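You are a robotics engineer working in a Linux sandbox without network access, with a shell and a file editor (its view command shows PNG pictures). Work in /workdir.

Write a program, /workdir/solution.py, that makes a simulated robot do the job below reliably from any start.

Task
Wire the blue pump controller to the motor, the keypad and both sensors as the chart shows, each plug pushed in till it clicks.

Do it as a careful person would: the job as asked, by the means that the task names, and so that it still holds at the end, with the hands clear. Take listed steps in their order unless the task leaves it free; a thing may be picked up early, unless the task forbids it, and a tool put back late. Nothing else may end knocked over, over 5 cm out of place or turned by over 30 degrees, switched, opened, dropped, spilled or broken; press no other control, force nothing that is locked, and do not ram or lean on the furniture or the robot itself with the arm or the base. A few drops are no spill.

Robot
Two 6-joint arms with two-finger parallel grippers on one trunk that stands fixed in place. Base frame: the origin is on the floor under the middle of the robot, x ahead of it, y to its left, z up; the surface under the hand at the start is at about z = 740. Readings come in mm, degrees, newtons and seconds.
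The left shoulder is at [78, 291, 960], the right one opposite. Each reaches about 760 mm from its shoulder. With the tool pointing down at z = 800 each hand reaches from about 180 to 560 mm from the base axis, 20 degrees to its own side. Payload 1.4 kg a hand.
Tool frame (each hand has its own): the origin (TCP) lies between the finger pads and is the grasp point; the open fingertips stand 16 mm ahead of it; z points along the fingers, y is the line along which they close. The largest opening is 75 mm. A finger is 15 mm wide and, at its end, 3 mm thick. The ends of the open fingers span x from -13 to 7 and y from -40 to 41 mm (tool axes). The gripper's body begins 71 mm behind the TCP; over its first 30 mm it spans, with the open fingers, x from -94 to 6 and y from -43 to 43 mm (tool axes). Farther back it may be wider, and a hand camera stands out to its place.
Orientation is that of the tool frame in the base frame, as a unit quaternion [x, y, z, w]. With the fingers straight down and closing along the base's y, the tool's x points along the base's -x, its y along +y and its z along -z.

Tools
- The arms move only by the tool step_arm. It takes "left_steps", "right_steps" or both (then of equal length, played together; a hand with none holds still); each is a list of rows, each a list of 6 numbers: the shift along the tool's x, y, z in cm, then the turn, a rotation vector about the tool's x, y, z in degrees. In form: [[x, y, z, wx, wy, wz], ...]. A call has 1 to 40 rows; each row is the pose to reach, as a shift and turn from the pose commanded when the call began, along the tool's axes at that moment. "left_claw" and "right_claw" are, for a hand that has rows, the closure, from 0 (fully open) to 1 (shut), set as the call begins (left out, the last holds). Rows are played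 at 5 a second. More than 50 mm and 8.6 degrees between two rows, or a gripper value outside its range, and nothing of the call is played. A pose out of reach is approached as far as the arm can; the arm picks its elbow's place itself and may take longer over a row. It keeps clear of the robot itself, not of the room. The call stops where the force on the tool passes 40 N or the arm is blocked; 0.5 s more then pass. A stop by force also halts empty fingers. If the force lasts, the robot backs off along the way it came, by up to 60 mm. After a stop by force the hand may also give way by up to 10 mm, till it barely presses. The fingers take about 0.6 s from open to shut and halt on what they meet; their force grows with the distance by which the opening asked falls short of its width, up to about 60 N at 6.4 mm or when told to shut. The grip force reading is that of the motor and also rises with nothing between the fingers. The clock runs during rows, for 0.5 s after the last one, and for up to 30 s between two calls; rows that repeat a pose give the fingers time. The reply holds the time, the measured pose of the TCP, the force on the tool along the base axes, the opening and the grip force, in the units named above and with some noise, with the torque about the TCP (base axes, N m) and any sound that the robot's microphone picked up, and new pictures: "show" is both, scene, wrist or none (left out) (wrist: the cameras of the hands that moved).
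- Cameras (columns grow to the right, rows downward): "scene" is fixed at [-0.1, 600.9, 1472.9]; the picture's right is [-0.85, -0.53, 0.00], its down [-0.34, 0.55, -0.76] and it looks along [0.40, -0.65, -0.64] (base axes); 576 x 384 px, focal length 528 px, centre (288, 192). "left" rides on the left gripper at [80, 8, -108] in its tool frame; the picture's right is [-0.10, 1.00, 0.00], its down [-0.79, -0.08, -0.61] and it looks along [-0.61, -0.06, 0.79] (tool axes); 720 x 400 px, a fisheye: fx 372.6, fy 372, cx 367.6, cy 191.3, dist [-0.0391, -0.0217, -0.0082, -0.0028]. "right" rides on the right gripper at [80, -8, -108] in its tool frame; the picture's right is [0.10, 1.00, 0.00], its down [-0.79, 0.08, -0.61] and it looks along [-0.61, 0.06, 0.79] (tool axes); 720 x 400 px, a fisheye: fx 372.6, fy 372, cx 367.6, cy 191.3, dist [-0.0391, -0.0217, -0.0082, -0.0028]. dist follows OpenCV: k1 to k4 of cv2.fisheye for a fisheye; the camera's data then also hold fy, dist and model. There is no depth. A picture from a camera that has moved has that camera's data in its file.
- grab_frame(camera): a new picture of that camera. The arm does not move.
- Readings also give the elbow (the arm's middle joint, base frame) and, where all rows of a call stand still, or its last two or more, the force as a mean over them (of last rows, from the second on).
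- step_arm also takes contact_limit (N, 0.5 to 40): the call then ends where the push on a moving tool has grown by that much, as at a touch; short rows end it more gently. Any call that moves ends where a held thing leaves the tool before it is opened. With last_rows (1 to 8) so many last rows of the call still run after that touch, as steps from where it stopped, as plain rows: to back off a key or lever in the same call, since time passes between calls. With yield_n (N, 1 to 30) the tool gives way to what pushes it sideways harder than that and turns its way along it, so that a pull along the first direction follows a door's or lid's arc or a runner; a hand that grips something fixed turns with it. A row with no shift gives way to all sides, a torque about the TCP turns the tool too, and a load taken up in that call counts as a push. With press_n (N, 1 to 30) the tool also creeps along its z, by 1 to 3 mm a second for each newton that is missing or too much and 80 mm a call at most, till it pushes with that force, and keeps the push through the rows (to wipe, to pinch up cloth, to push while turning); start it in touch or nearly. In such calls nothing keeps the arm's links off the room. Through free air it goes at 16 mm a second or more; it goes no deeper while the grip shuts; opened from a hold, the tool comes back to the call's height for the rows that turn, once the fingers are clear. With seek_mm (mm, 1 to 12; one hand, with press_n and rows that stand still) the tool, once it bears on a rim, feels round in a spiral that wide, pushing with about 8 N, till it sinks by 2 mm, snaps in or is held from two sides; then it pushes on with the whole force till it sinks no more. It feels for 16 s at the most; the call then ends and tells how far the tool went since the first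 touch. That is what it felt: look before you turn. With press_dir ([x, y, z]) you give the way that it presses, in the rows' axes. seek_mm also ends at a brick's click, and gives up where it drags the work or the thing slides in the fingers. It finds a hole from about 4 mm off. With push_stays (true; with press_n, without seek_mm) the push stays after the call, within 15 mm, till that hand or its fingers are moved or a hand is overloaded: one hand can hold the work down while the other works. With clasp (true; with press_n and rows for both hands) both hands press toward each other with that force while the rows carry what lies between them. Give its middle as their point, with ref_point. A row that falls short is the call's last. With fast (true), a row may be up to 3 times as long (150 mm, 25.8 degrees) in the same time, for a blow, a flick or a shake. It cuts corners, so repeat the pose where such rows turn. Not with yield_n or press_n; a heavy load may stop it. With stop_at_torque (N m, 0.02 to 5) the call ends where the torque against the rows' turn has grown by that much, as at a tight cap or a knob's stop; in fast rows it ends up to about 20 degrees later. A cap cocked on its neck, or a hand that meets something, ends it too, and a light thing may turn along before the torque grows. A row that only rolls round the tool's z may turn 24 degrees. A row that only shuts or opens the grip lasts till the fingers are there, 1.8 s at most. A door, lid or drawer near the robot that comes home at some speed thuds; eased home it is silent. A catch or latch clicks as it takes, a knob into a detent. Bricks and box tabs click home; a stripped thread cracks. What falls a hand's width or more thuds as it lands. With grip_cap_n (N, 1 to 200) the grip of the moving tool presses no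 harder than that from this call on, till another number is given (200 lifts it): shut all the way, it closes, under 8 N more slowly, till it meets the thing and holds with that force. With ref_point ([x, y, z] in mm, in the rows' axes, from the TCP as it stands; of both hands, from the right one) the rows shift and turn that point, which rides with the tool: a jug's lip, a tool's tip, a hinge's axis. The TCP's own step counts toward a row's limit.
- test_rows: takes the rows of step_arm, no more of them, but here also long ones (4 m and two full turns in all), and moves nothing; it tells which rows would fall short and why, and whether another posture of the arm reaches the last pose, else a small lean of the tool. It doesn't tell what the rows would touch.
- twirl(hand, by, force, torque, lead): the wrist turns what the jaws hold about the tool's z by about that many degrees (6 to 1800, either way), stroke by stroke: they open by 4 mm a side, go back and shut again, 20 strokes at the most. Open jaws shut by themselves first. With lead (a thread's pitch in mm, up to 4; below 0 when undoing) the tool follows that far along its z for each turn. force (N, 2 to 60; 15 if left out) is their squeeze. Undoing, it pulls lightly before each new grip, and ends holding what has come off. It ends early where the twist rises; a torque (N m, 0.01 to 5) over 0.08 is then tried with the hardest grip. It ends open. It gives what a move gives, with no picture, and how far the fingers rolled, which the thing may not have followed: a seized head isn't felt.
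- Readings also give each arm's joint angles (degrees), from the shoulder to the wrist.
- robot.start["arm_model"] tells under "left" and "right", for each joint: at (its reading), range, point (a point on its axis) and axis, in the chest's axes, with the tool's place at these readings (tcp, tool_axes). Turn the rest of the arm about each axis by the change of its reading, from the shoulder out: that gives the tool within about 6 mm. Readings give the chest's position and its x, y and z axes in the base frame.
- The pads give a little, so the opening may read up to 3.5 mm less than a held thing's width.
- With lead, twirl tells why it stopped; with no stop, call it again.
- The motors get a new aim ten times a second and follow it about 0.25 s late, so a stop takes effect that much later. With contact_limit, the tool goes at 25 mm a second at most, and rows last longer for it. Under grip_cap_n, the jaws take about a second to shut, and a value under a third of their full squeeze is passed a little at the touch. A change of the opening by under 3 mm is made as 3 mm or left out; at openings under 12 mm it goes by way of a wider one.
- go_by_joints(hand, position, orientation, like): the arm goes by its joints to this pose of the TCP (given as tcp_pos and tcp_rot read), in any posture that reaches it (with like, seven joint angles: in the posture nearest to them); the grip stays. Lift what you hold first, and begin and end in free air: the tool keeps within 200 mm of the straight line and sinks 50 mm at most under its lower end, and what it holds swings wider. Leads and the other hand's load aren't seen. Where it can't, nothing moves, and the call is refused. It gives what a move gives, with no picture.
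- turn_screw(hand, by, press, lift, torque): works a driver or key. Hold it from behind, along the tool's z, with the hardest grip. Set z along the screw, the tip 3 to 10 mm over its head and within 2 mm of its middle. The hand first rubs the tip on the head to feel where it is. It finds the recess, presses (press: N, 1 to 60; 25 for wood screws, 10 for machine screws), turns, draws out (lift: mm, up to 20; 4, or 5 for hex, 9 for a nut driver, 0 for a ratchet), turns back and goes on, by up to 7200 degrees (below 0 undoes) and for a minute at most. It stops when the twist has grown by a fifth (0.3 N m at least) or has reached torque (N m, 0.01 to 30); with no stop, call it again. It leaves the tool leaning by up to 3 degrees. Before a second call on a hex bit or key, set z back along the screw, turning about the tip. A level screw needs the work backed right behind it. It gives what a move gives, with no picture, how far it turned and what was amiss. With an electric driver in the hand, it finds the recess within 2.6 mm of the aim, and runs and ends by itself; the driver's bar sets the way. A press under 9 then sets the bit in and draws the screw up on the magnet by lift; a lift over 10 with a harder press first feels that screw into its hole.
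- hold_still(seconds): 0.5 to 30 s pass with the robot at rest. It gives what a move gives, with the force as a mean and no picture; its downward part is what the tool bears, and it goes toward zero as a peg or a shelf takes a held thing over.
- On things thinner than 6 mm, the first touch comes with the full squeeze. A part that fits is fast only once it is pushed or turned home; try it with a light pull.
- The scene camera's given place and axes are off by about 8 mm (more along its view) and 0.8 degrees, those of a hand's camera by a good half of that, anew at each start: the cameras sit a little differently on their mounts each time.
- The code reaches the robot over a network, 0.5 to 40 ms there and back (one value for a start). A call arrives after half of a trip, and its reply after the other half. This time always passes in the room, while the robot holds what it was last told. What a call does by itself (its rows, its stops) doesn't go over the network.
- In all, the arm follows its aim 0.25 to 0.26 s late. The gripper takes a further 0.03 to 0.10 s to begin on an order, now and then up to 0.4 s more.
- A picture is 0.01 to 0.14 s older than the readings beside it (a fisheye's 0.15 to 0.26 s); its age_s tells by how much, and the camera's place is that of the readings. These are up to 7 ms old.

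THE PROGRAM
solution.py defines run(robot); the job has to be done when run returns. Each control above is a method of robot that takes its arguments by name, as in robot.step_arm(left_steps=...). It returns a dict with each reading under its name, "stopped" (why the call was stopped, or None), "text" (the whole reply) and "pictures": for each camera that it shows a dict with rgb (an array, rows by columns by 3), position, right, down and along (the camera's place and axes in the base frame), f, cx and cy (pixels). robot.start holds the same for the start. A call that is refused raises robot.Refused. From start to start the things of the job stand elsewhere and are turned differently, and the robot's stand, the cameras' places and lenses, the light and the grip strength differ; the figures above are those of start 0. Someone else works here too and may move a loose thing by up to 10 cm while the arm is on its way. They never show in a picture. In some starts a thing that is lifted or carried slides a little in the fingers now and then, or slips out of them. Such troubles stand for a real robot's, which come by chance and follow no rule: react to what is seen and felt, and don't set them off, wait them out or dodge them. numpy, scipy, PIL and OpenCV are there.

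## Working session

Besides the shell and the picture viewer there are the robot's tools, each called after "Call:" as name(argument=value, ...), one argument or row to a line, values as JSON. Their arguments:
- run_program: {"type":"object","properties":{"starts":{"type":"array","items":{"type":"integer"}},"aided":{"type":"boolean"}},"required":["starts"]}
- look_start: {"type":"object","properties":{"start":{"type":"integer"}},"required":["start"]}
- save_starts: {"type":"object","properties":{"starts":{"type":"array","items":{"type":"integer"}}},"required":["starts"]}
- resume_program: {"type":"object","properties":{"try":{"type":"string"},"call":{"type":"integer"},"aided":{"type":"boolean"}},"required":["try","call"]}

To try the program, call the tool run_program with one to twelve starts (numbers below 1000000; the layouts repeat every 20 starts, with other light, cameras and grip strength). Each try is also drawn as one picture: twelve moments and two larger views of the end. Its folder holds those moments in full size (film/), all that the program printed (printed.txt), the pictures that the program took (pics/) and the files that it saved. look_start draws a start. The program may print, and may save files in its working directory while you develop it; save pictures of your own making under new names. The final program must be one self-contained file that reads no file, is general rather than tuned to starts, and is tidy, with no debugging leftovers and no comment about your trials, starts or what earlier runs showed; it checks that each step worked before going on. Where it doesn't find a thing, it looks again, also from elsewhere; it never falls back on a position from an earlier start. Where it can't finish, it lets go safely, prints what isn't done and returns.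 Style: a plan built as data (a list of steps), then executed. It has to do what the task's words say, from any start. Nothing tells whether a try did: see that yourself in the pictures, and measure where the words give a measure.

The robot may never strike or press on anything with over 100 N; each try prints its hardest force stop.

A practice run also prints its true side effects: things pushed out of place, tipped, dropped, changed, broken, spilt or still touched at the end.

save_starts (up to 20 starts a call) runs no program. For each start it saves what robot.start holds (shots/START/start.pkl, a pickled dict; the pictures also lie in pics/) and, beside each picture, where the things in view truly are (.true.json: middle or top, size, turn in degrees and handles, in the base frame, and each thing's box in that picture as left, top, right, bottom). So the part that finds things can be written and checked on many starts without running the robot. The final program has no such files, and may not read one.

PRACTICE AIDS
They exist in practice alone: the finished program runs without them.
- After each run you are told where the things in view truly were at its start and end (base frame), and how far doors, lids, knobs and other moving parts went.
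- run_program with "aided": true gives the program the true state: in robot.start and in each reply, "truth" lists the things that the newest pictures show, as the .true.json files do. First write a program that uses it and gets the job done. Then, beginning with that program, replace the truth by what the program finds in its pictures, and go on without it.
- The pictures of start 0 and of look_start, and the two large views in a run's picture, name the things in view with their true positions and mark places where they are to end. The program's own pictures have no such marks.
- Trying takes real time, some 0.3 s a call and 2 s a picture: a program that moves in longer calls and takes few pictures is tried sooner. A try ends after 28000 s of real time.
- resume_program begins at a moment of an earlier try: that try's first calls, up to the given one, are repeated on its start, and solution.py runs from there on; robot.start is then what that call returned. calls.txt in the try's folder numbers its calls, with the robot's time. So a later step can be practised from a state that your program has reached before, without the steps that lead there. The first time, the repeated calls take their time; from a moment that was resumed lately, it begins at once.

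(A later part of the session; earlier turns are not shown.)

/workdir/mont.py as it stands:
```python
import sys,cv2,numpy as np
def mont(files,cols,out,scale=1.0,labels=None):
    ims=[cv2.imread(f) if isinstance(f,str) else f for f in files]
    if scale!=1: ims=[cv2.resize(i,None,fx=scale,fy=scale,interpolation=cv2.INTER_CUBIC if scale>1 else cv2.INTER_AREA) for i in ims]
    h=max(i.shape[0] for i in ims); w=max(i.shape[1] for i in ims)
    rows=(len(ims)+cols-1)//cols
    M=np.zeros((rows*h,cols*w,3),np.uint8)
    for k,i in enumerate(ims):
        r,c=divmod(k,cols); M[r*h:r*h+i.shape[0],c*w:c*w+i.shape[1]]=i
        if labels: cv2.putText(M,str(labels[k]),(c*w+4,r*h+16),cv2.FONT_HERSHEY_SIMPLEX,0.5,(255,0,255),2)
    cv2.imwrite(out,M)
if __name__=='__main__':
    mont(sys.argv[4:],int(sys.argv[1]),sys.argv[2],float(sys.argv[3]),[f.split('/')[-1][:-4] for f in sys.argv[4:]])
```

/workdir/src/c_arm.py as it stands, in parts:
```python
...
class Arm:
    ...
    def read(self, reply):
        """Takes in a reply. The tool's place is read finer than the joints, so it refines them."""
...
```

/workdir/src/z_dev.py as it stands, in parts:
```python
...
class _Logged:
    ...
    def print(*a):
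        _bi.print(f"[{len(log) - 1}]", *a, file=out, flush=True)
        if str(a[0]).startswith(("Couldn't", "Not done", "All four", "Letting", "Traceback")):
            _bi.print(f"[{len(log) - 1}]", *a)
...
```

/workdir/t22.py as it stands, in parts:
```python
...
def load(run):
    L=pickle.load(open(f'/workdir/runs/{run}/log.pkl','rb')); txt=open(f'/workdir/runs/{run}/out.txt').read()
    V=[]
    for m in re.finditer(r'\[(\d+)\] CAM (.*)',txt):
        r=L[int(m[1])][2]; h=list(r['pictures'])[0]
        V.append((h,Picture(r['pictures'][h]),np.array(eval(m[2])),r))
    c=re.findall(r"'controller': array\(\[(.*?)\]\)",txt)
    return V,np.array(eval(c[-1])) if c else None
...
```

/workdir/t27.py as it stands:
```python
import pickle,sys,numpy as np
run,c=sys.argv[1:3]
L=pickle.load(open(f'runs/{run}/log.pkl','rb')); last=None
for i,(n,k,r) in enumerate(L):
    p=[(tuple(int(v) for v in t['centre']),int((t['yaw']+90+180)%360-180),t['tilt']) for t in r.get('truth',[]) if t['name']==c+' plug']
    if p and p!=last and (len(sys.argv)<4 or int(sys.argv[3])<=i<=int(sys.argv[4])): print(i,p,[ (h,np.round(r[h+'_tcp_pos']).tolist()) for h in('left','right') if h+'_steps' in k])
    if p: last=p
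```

View /workdir/tmp/pv.png

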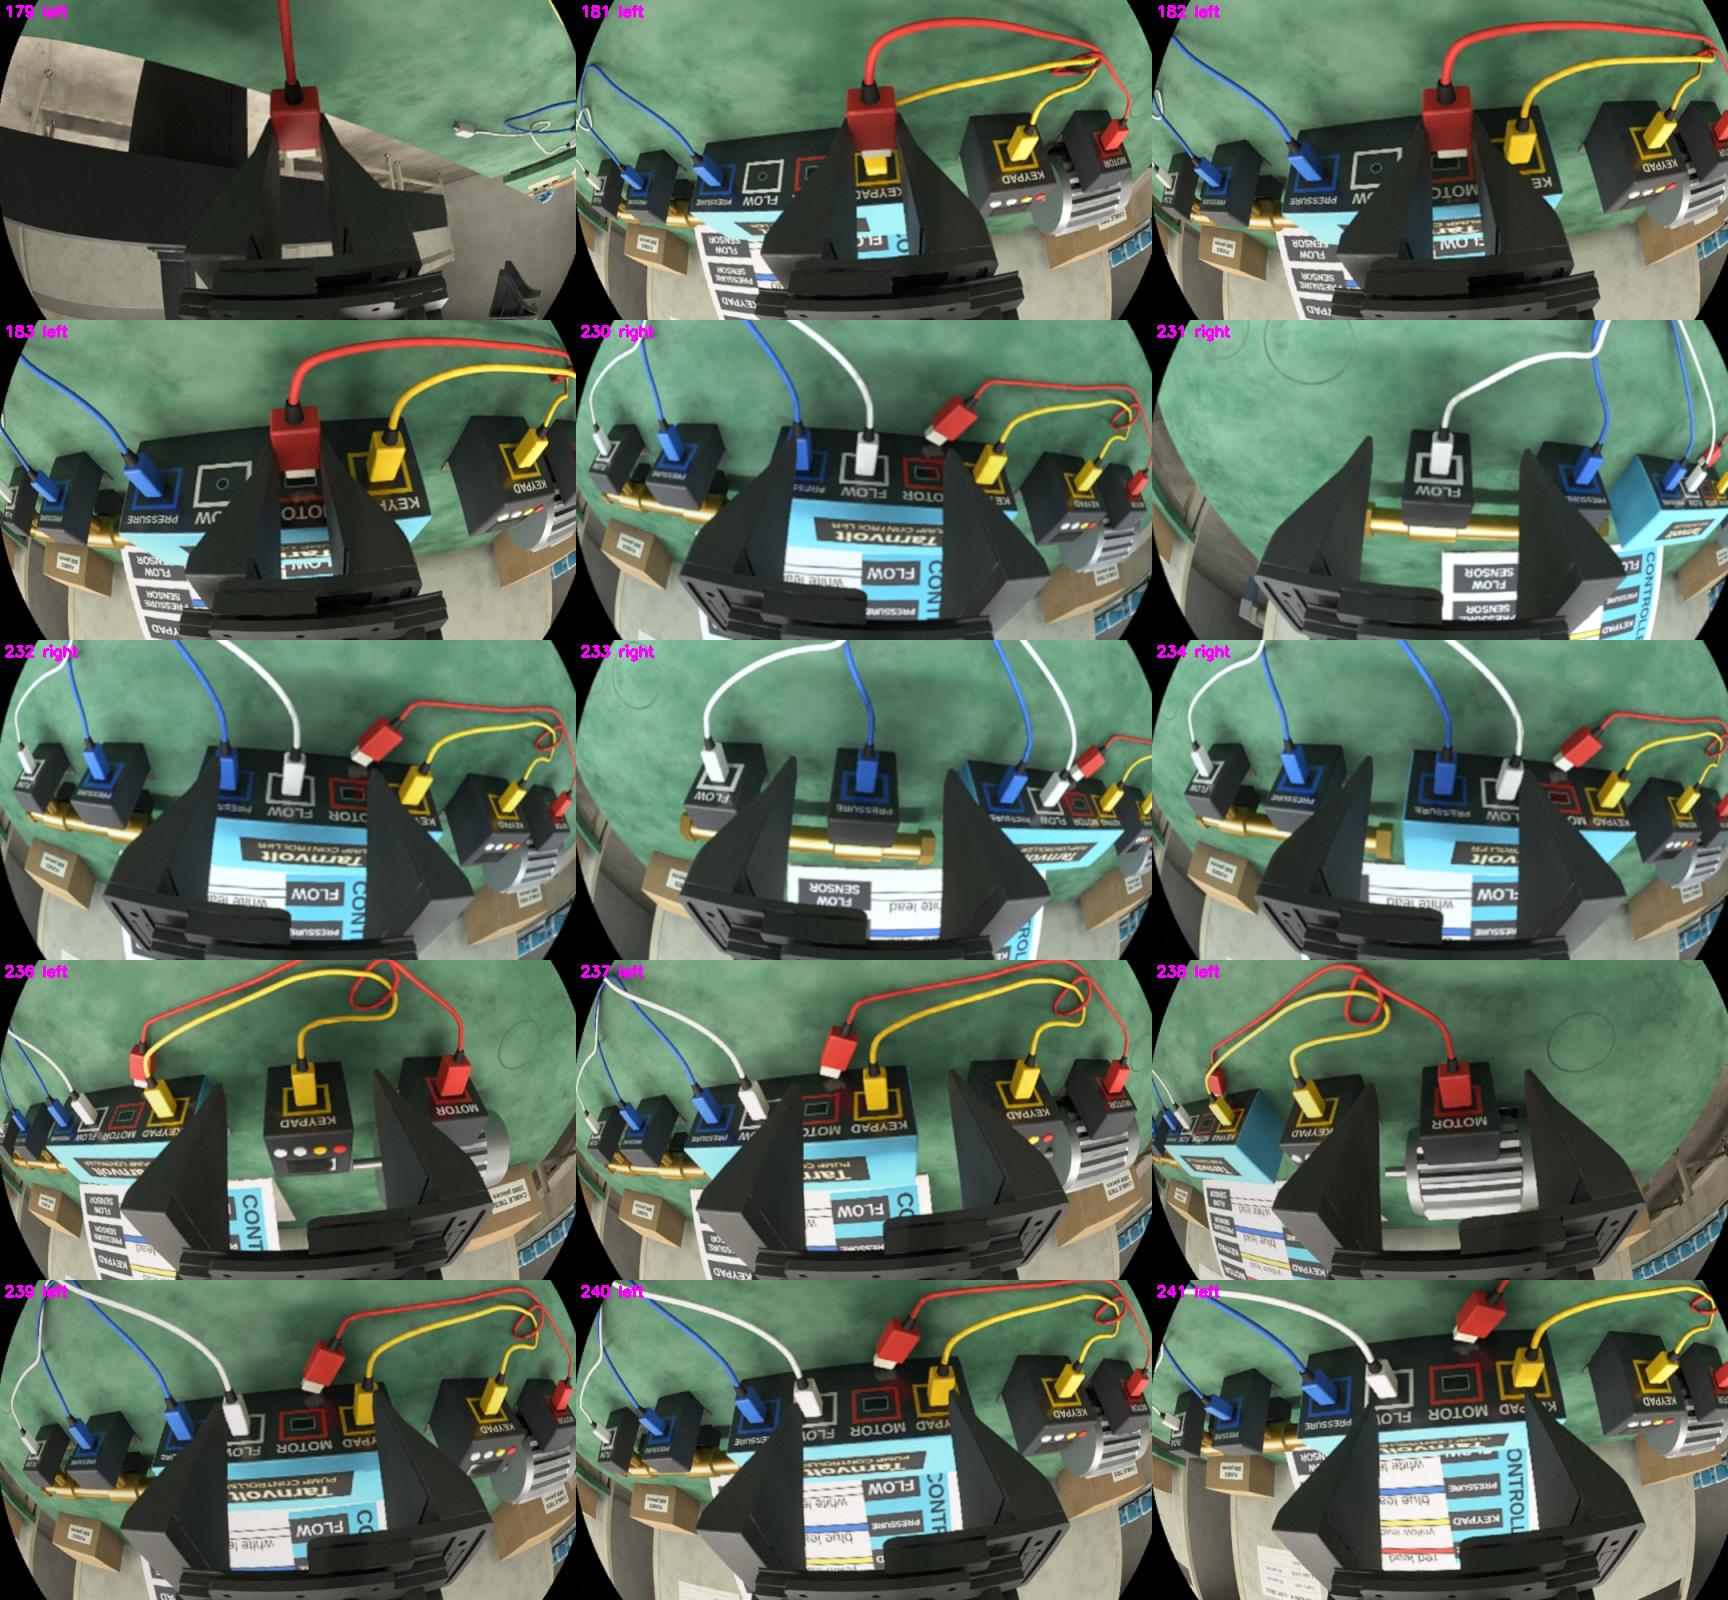

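```bash
cd /workdir; python3 - <<'E'
from dev import *
L=pickle.load(open('runs/028_start28/log.pkl','rb'))
for i in range(176,203):
    n,k,r=L[i]; rows=np.array(k.get('left_steps',[[0]*6]))
    print(i,r['t'],len(rows),rows[-1].round(2),r['left_tcp_pos'],r['left_force'],r['left_opening'],r['left_finger_force'],r.get('heard'),[(t['centre'],t['yaw'],t['tilt']) for t in r.get('truth',[]) if t['name']=='red plug' and t['centre'][1]<150])
print(L[196][2]['text'][-900:]); print(np.array(L[196][1]['left_steps']).round(2)); print(np.array(L[197][1]['left_steps']).round(2))
for i in range(194,201): print(i,L[i][2]['left_joint angles'])
E
```

```text
176 502.2 4 [ 0.84 -0.09  2.47  0.78 -0.07  1.49] [273.1, 43.7, 776.9] [0.7, 0.1, 0.7] 41.7 0.0 None [([272.0, 42.0, 748.0], 135.0, 90)]
177 503.9 5 [ 1.11 -0.23  1.74  0.29 -0.06 -0.36] [271.6, 43.4, 758.9] [1.2, 1.7, 6.9] 41.7 0.0 None [([272.0, 42.0, 748.0], 135.0, 90)]
178 505.4 4 [0. 0. 0. 0. 0. 0.] [270.4, 44.3, 759.2] [0.1, 0.6, 3.9] 21.1 54.2 None [([271.0, 43.0, 748.0], 134.0, 91)]
179 507.8 9 [-3.53  0.93 -6.18 -1.77  0.88  0.63] [275.5, 44.3, 818.6] [0.4, 0.7, -0.5] 20.9 53.8 None [([275.0, 42.0, 802.0], 134.0, 103)]
180 516.7 40 [   2.51   13.77   -1.35  -62.03    5.96 -119.9 ] [396.0, -30.6, 828.8] [-1.4, 2.5, -0.1] 21.0 54.1 None [([400.0, -24.0, 809.0], -93.0, 90)]
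181 518.2 5 [-0.14 -0.09  0.05 -0.57  0.14 -1.52] [397.0, -31.4, 828.8] [-1.2, 0.6, 0.2] 21.0 53.9 None [([401.0, -25.0, 809.0], -91.0, 90)]
182 521.5 12 [-1.74 -5.38  2.2   0.36 -0.42  0.07] [426.1, -79.8, 816.6] [-1.5, 1.6, -0.5] 21.0 53.6 None [([432.0, -70.0, 796.0], -90.0, 90)]
183 523.6 6 [-1.84 -0.42  1.86  1.48 -0.62 -0.25] [448.2, -83.4, 806.3] [-1.6, 2.3, 0.4] 21.0 53.7 None [([453.0, -75.0, 786.0], -90.0, 91)]
184 524.8 2 [-0.05  0.38  0.1  -0.77  1.26  0.58] [449.9, -81.8, 806.0] [-1.9, 2.4, 0.2] 21.0 54.5 None [([453.0, -74.0, 785.0], -91.0, 90)]
185 526.0 3 [-0.44 -0.18  0.1   0.28 -0.23 -0.09] [454.4, -82.3, 806.0] [-2.3, 2.5, 0.3] 21.0 53.9 None [([458.0, -74.0, 786.0], -91.0, 90)]
186 527.1 3 [-0.47 -0.26  0.18  0.71 -0.58 -0.22] [458.0, -84.5, 805.9] [-0.7, 2.0, 0.4] 21.0 54.1 None [([462.0, -77.0, 785.0], -91.0, 90)]
187 528.1 2 [-0.11  0.53  0.07 -1.52  0.19 -0.2 ] [459.6, -81.7, 805.8] [-0.3, 0.9, -0.6] 21.0 54.3 None [([463.0, -74.0, 785.0], -91.0, 90)]
188 530.4 9 [ 0.11 -0.24 -0.35  0.41 -0.17  0.48] [464.3, -85.5, 805.2] [-0.3, 0.6, -0.6] 21.0 54.2 None [([470.0, -76.0, 784.0], -90.0, 91)]
189 532.8 9 [-0.58 -0.02  0.24 -0.01 -0.01  0.01] [466.6, -83.9, 805.6] [0.7, -0.8, -0.4] 21.0 54.8 None [([471.0, -76.0, 785.0], -91.0, 91)]
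190 535.1 9 [-0.12 -0.    0.05 -0.   -0.    0.  ] [466.5, -83.8, 805.7] [-0.2, 0.4, -1.4] 20.9 53.8 None [([470.0, -76.0, 785.0], -91.0, 90)]
191 537.7 10 [ 0.03  0.   -0.01  0.    0.   -0.  ] [466.3, -84.3, 805.9] [0.7, 0.1, -0.5] 20.9 54.1 None [([470.0, -76.0, 785.0], -91.0, 90)]
192 540.3 10 [-0.08 -0.   -0.04 -0.08  1.49  0.01] [466.9, -84.2, 806.4] [1.6, -1.0, 1.8] 20.9 54.5 None [([470.0, -76.0, 785.0], -91.0, 89)]
193 542.8 10 [ 0.08 -0.08  0.04 -0.43 -1.51 -1.42] [466.0, -84.8, 806.0] [0.4, -0.2, -0.8] 20.9 54.2 None [([470.0, -76.0, 785.0], -90.0, 90)]
194 545.4 10 [-0.1   0.16  0.03  1.05  0.04  2.81] [466.1, -83.3, 806.0] [1.9, -1.0, 2.0] 20.9 54.0 None [([470.0, -75.0, 785.0], -92.0, 90)]
195 547.9 10 [ 0.13 -0.08  0.02 -0.46 -1.51 -1.4 ] [466.9, -83.7, 805.1] [-1.1, 1.4, -2.0] 20.9 53.7 None [([471.0, -76.0, 784.0], -90.0, 92)]
196 549.5 10 [-0.27 -0.01  0.05 -0.08  1.48  0.01] [466.5, -81.9, 806.8] [-2.3, 0.5, -4.2] 20.9 54.0 None [([468.0, -76.0, 786.0], -91.0, 89)]
197 551.9 9 [ 0.24 -0.31 -0.04 -0.28 -0.97  0.2 ] [460.7, -77.0, 799.6] [-5.5, 4.2, -1.0] 20.9 53.6 None [([463.0, -69.0, 779.0], -90.0, 90)]
198 554.2 9 [ 0.35  0.01 -0.14  0.01  0.01 -0.  ] [460.7, -75.2, 792.7] [0.0, -3.0, -1.2] 20.9 53.9 None [([463.0, -67.0, 771.0], -90.0, 90)]
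199 556.6 9 [ 0.01  0.   -0.    0.    0.   -0.  ] [460.6, -74.4, 792.2] [-1.2, -0.3, -1.0] 20.9 53.7 None [([463.0, -66.0, 771.0], -90.0, 90)]
200 559.0 9 [-0. -0.  0. -0. -0.  0.] [460.4, -77.0, 793.6] [-1.1, 0.5, -0.9] 20.9 53.9 None [([463.0, -69.0, 772.0], -90.0, 91)]
201 560.3 4 [ 0.44  0.87  1.17 -3.35 -0.81  0.82] [465.1, -76.7, 798.2] [-1.8, -1.0, 1.0] 33.9 0.0 None [([462.0, -56.0, 748.0], -116.0, 90)]
202 561.9 5 [-1.35 -0.62 -3.26 -0.07 -0.67  0.21] [472.3, -81.7, 834.9] [0.0, 0.3, -0.4] 33.9 0.1 None [([462.0, -56.0, 748.0], -116.0, 90)]
p_rot: [-0.025, 0.982, -0.021, 0.187]
left_force: [-2.3, 0.5, -4.2]
left_moment: [0.01, 0.15, -0.06]
left_opening: 20.9
left_finger_force: 54.0
left_joint angles: [44.1, 67.3, 0.0, 39.6, 55.9, 103.5, 44.9]
left_elbow: [249.2, 117.0, 1062.1]
right_tcp_pos: [287.2, -385.7, 963.2]
right_tcp_rot: [-0.011, 0.996, 0.01, 0.088]
right_force: [-0.9, 0.2, 0.2]
right_moment: [0.0, 0.0, -0.01]
right_opening: 74.9
right_finger_force: 0.1
right_joint angles: [-20.1, -5.7, 0.0, 112.9, 63.8, 85.4, -21.1]
right_elbow: [54.0, -298.0, 1223.0]
left joints allow a turn about the tool's z of: [30.0, -70.0]
chest position: [0.3, 0.1, 960.0]
chest axes: [[1.0, 0.0002, -0.0001], [-0.0002, 1.0, 0.0], [0.0001, 0.0, 1.0]]
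stops so far: 1, the hardest at 40 N
stopped in row 6 (left hand): the force on the tool passed its limit at 40 N (the readings are from after the stop); the commanded pose is now the measured one
[[ -4.04  -0.23   0.16   1.11  -5.55  -3.02]
 [ -7.87  -0.21  -0.08   2.1  -12.54  -6.37]
 [-16.98   0.88  -2.1    3.71 -29.05 -15.61]
 [-25.29   3.57  -5.92   4.47 -44.94 -26.47]
 [-16.98   0.88  -2.1    3.71 -29.05 -15.61]
 [ -7.87  -0.21  -0.08   2.1  -12.54  -6.37]
 [ -4.8   -0.24   0.14   1.33  -6.95  -3.67]
 [ -2.52  -0.16   0.16   0.66  -2.74  -1.77]
 [ -0.27  -0.01   0.05  -0.08   1.48   0.01]
 [ -0.27  -0.01   0.05  -0.08   1.48   0.01]]
[[ 3.91  0.14 -0.36 -1.78  6.07  2.87]
 [ 7.43  0.75 -1.03 -3.52 13.1   5.19]
 [ 8.79  1.02 -1.4  -4.28 15.91  6.01]
 [ 8.79  1.02 -1.4  -4.28 15.91  6.01]
 [ 7.43  0.75 -1.03 -3.52 13.1   5.19]
 [ 4.63  0.25 -0.47 -2.11  7.48  3.36]
 [ 2.46 -0.06 -0.19 -1.16  3.25  1.84]
 [ 0.24 -0.31 -0.04 -0.28 -0.97  0.2 ]
 [ 0.24 -0.31 -0.04 -0.28 -0.97  0.2 ]]
194 [44.6, 67.3, 0.0, 39.9, 55.2, 104.5, 43.5]
195 [45.0, 65.5, 0.0, 43.9, 52.0, 106.1, 45.1]
196 [44.1, 67.3, 0.0, 39.6, 55.9, 103.5, 44.9]
197 [45.3, 68.6, 0.0, 38.5, 58.0, 107.2, 45.5]
198 [45.2, 67.6, 0.0, 42.2, 55.2, 107.7, 46.0]
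199 [45.3, 67.1, 0.0, 43.3, 54.4, 107.8, 45.6]
200 [45.4, 67.4, 0.0, 42.4, 54.7, 107.7, 45.6]
```

```bash
cd /workdir; python3 - <<'E'
import re,glob,numpy as np
A=[]
for f in sorted(glob.glob('runs/0[12][0-9]*/out.txt')):
    for m in re.finditer(r'\[(\d+)\] grip (\S+) \[(.*?)\] (\S+) \[(.*?)\] (\S+) \[(.*?)\]',open(f).read()):
        v=np.array(m[5].split(),float)
        if float(m[4])>float(m[2])+0.12: print(f,m[1],m[2],m[4],v,m[7])
        A.append(np.array(m[7].split(),float))
A=np.array(A); A=A[A[:,0]<-4]; print(len(A),np.percentile(A,[0,0.5,2,50,98,99.5,100],axis=0))
E
grep -h "check controller white\|check flow" runs/028_start32/out.txt runs/028_start26/out.txt; grep -n "stroke" runs/028_start32/out.txt | tail -4; python3 t27.py 028_start32 white 170 210;  python3 t27.py 028_start26 white 25 220
```

```text
runs/020_start12/out.txt 131 0.42 0.82 [-2.56  0.11 10.44 -0.07 15.53 -0.37] -1.5   0.59 20.35
runs/022_start19/out.txt 137 0.61 0.75 [-0.58  0.22  2.31  0.01  1.3   0.03] -8.34 -0.1  12.06
runs/022_start6/out.txt 209 0.66 0.87 [-1.28  0.1   2.43 -0.04  6.57  0.1 ] -7.67 -0.27 10.49
runs/023_start8/out.txt 152 0.33 0.47 [  9.76  -0.44  -3.09  -0.18 -11.72   0.07] -7.38 -0.64 10.59
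runs/024_start14/out.txt 21 0.53 0.74 [ 0.04  0.13  2.45 -0.   -7.56 -0.07] -8.92 -0.13  9.34
runs/024_start14/out.txt 120 0.61 0.75 [-2.31  0.12  2.18  0.1   0.31 -0.07] -7.41 -0.01 10.33
runs/024_start2/out.txt 23 0.62 0.83 [-3.26 -0.04  2.19 -0.01 -8.8  -0.06] -7.91 -0.02  9.99
runs/028_start28/out.txt 179 0.59 0.9 [  0.57   0.02  -4.19   0.09 -14.81  -0.16] -7.13 -0.   12.47
runs/028_start39/out.txt 173 0.74 0.89 [ 0.65 -0.02 -2.73  0.03 -5.84 -0.05] -8.11 -0.03 11.1 
1151 [[-10.54    -0.67     7.98  ]
 [-10.0725  -0.405    8.76  ]
 [ -9.65    -0.32     8.97  ]
 [ -7.82    -0.04    10.65  ]
 [ -5.86     0.22    12.78  ]
 [ -5.0725   0.325   13.8725]
 [ -4.87     0.52    14.87  ]]
[34] check flow sensor white 0.9 0.85 [ 0.39 -0.09 -0.   -0.07  0.16 -0.01]
[192] check controller white 0.9 0.86 [-2.15 -0.11  0.19  0.82 -1.75 -0.05]
[193] check flow sensor white 0.9 0.85 [ 0.4  -0.03 -0.03  0.28  0.5  -0.19]
[194] check controller white 0.9 0.87 [-1.78 -0.05  0.03  0.87 -1.36  0.04]
[34] check flow sensor white 0.86 0.83 [-1.55 -0.13  0.35 -0.27 -1.08  0.24]
[205] check controller white 0.92 0.86 [-0.56  0.03  0.38 -0.12 -0.31 -0.42]
[206] check flow sensor white 0.88 0.85 [-1.74 -0.08  0.61 -0.6  -1.17 -0.03]
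[207] check controller white 0.9 0.86 [-0.57  0.01  0.33 -0.15 -0.18 -0.27]
229:[167] stroke 22 (0, 0, 0, 0) [12.08 -0.62  0.14] [-0.16 -0.51 -0.19] snap 21.1 ([475.0, 74.0, 785.0], -90.0, 91)
256:[187] stroke 14 (0, 0, 0, 0) [ 4.93  1.25 -0.23] [ 0.31 -0.25 -0.04] None 12.8 ([468.0, 26.0, 783.0], -90.0, 93)
257:[188] stroke 18 (0, 0, 0, 0) [ 6.82  0.78 -0.28] [ 0.18 -0.33  0.12] None 12.8 ([469.0, 26.0, 783.0], -90.0, 94)
258:[189] stroke 22 (0, 0, 0, 0) [9.99 1.6  0.18] [ 0.5  -0.75  0.04] snap 12.8 ([473.0, 26.0, 784.0], -90.0, 94)
178 [((284, -33, 748), 78, 91), ((474, -260, 785), 0, 90)] [('right', [279.0, -37.0, 758.0])]
179 [((287, -34, 809), 77, 91), ((474, -260, 785), 0, 90)] [('right', [283.0, -39.0, 820.0])]
180 [((403, -24, 808), 1, 91), ((474, -260, 785), 0, 90)] [('right', [396.0, -21.0, 820.0])]
181 [((432, 21, 796), 0, 91), ((474, -260, 785), 0, 90)] [('right', [424.0, 26.0, 808.0])]
182 [((450, 25, 785), 0, 91), ((474, -260, 785), 0, 90)] [('right', [444.0, 29.0, 798.0])]
183 [((456, 26, 785), 0, 93), ((474, -260, 785), 0, 91)] [('right', [450.0, 29.0, 798.0])]
184 [((459, 26, 785), 0, 93), ((474, -260, 785), 0, 91)] [('right', [452.0, 29.0, 798.0])]
185 [((462, 25, 785), 0, 93), ((474, -260, 785), 0, 91)] [('right', [456.0, 28.0, 798.0])]
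186 [((464, 26, 783), 0, 93), ((474, -260, 785), 0, 91)] [('right', [458.0, 29.0, 797.0])]
187 [((468, 26, 783), 0, 93), ((474, -260, 785), 0, 91)] [('right', [460.0, 31.0, 797.0])]
188 [((469, 26, 783), 0, 94), ((474, -260, 785), 0, 91)] [('right', [462.0, 30.0, 797.0])]
189 [((473, 26, 784), 0, 94), ((474, -260, 785), 0, 91)] [('right', [466.0, 30.0, 797.0])]
190 [((473, 26, 783), 0, 94), ((474, -260, 785), 0, 91)] [('right', [465.0, 30.0, 797.0])]
25 [((259, -111, 747), 87, 90), ((457, -261, 784), 0, 91)] [('right', [451.0, -261.0, 798.0])]
26 [((259, -111, 747), 87, 90), ((458, -261, 783), 0, 91)] [('right', [452.0, -260.0, 797.0])]
27 [((259, -111, 747), 87, 90), ((463, -260, 784), 0, 91)] [('right', [458.0, -260.0, 798.0])]
28 [((259, -111, 747), 87, 90), ((464, -260, 785), 0, 91)] [('right', [458.0, -260.0, 799.0])]
29 [((259, -111, 747), 87, 90), ((467, -260, 784), 0, 91)] [('right', [461.0, -260.0, 798.0])]
30 [((259, -111, 747), 87, 90), ((469, -260, 784), 0, 92)] [('right', [463.0, -261.0, 799.0])]
31 [((259, -111, 747), 87, 90), ((473, -260, 784), 0, 92)] [('right', [467.0, -260.0, 798.0])]
32 [((259, -111, 747), 87, 90), ((473, -260, 784), 0, 93)] [('right', [467.0, -261.0, 798.0])]
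85 [((259, -111, 747), 86, 90), ((473, -260, 784), 0, 93)] [('right', [424.0, -138.0, 809.0])]
86 [((258, -111, 747), 85, 90), ((473, -260, 784), 0, 93)] [('right', [443.0, -139.0, 797.0])]
191 [((259, -111, 747), 86, 90), ((473, -260, 784), 0, 93)] [('right', [262.0, -108.0, 759.0])]
192 [((258, -111, 811), 86, 90), ((473, -260, 784), 0, 93)] [('right', [261.0, -108.0, 825.0])]
193 [((400, -25, 806), 1, 90), ((473, -260, 784), 0, 93)] [('right', [391.0, -18.0, 823.0])]
194 [((432, 25, 797), 0, 90), ((473, -260, 784), 0, 93)] [('right', [423.0, 33.0, 815.0])]
195 [((450, 26, 785), 0, 90), ((473, -260, 784), 0, 93)] [('right', [443.0, 32.0, 802.0])]
196 [((457, 26, 786), 0, 90), ((473, -260, 784), 0, 93)] [('right', [450.0, 32.0, 804.0])]
197 [((460, 25, 786), 0, 90), ((473, -260, 784), 0, 93)] [('right', [453.0, 31.0, 803.0])]
198 [((462, 26, 786), 0, 90), ((473, -260, 784), 0, 93)] [('right', [455.0, 32.0, 803.0])]
199 [((464, 26, 785), 0, 90), ((473, -260, 784), 0, 93)] [('right', [457.0, 31.0, 802.0])]
200 [((466, 26, 785), 0, 90), ((473, -260, 784), 0, 93)] [('right', [458.0, 32.0, 803.0])]
201 [((469, 26, 785), 0, 91), ((473, -260, 784), 0, 93)] [('right', [461.0, 33.0, 803.0])]
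202 [((474, 26, 785), 0, 91), ((473, -260, 784), 0, 93)] [('right', [465.0, 33.0, 803.0])]
```

```bash
cd /workdir; ls; wc -l src/*; cat build.sh; ls runs | tail -30
```

```text
build.sh
dev.py
lib0.py
mont.py
old
pics
pv.py
runs
shots
solution.py
src
start0
t1.py
t10.py
t11.py
t12.py
t13.py
t14.py
t15.py
t16.py
t17.py
t18.py
t19.py
t2.py
t20.py
t21.py
t22.py
t23.py
t24.py
t25.py
t26.py
t27.py
t28.py
t29.py
t3.py
t30.py
t31.py
t32.py
t33.py
t4.py
t5.py
t6.py
t7.py
t8.py
t9.py
tmp
vis0.py
  213 src/a_geom.py
  282 src/b_things.py
  199 src/c_arm.py
  165 src/d_survey.py
  141 src/e_room.py
  538 src/f_job.py
   55 src/g_plan.py
  118 src/z_dev.py
 1711 total
#!/bin/bash
# build.sh [final | run ncalls [nsteps]]
cd /workdir
if [ "$1" = final ]; then cat src/[a-y]_*.py | grep -v '  # dev$' > solution.py
else cat src/[a-z]_*.py > solution.py
 if [ -n "$1" ]; then sed -i "s|^_REPLAY = None|_REPLAY = ('/workdir/runs/$1', $2, ${3:-99})|" solution.py; fi
fi
python3 -c "import ast;ast.parse(open('solution.py').read())"
021_start0
022_start13
022_start19
022_start3
022_start6
023_start1
023_start18
023_start3
023_start4
023_start7
023_start8
024_start0
024_start10
024_start11
024_start14
024_start16
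024_start2
024_start5
024_start9
025_start8
026_start8
027_start8
028_start26
028_start28
028_start32
028_start33
028_start35
028_start37
028_start38
028_start39
```

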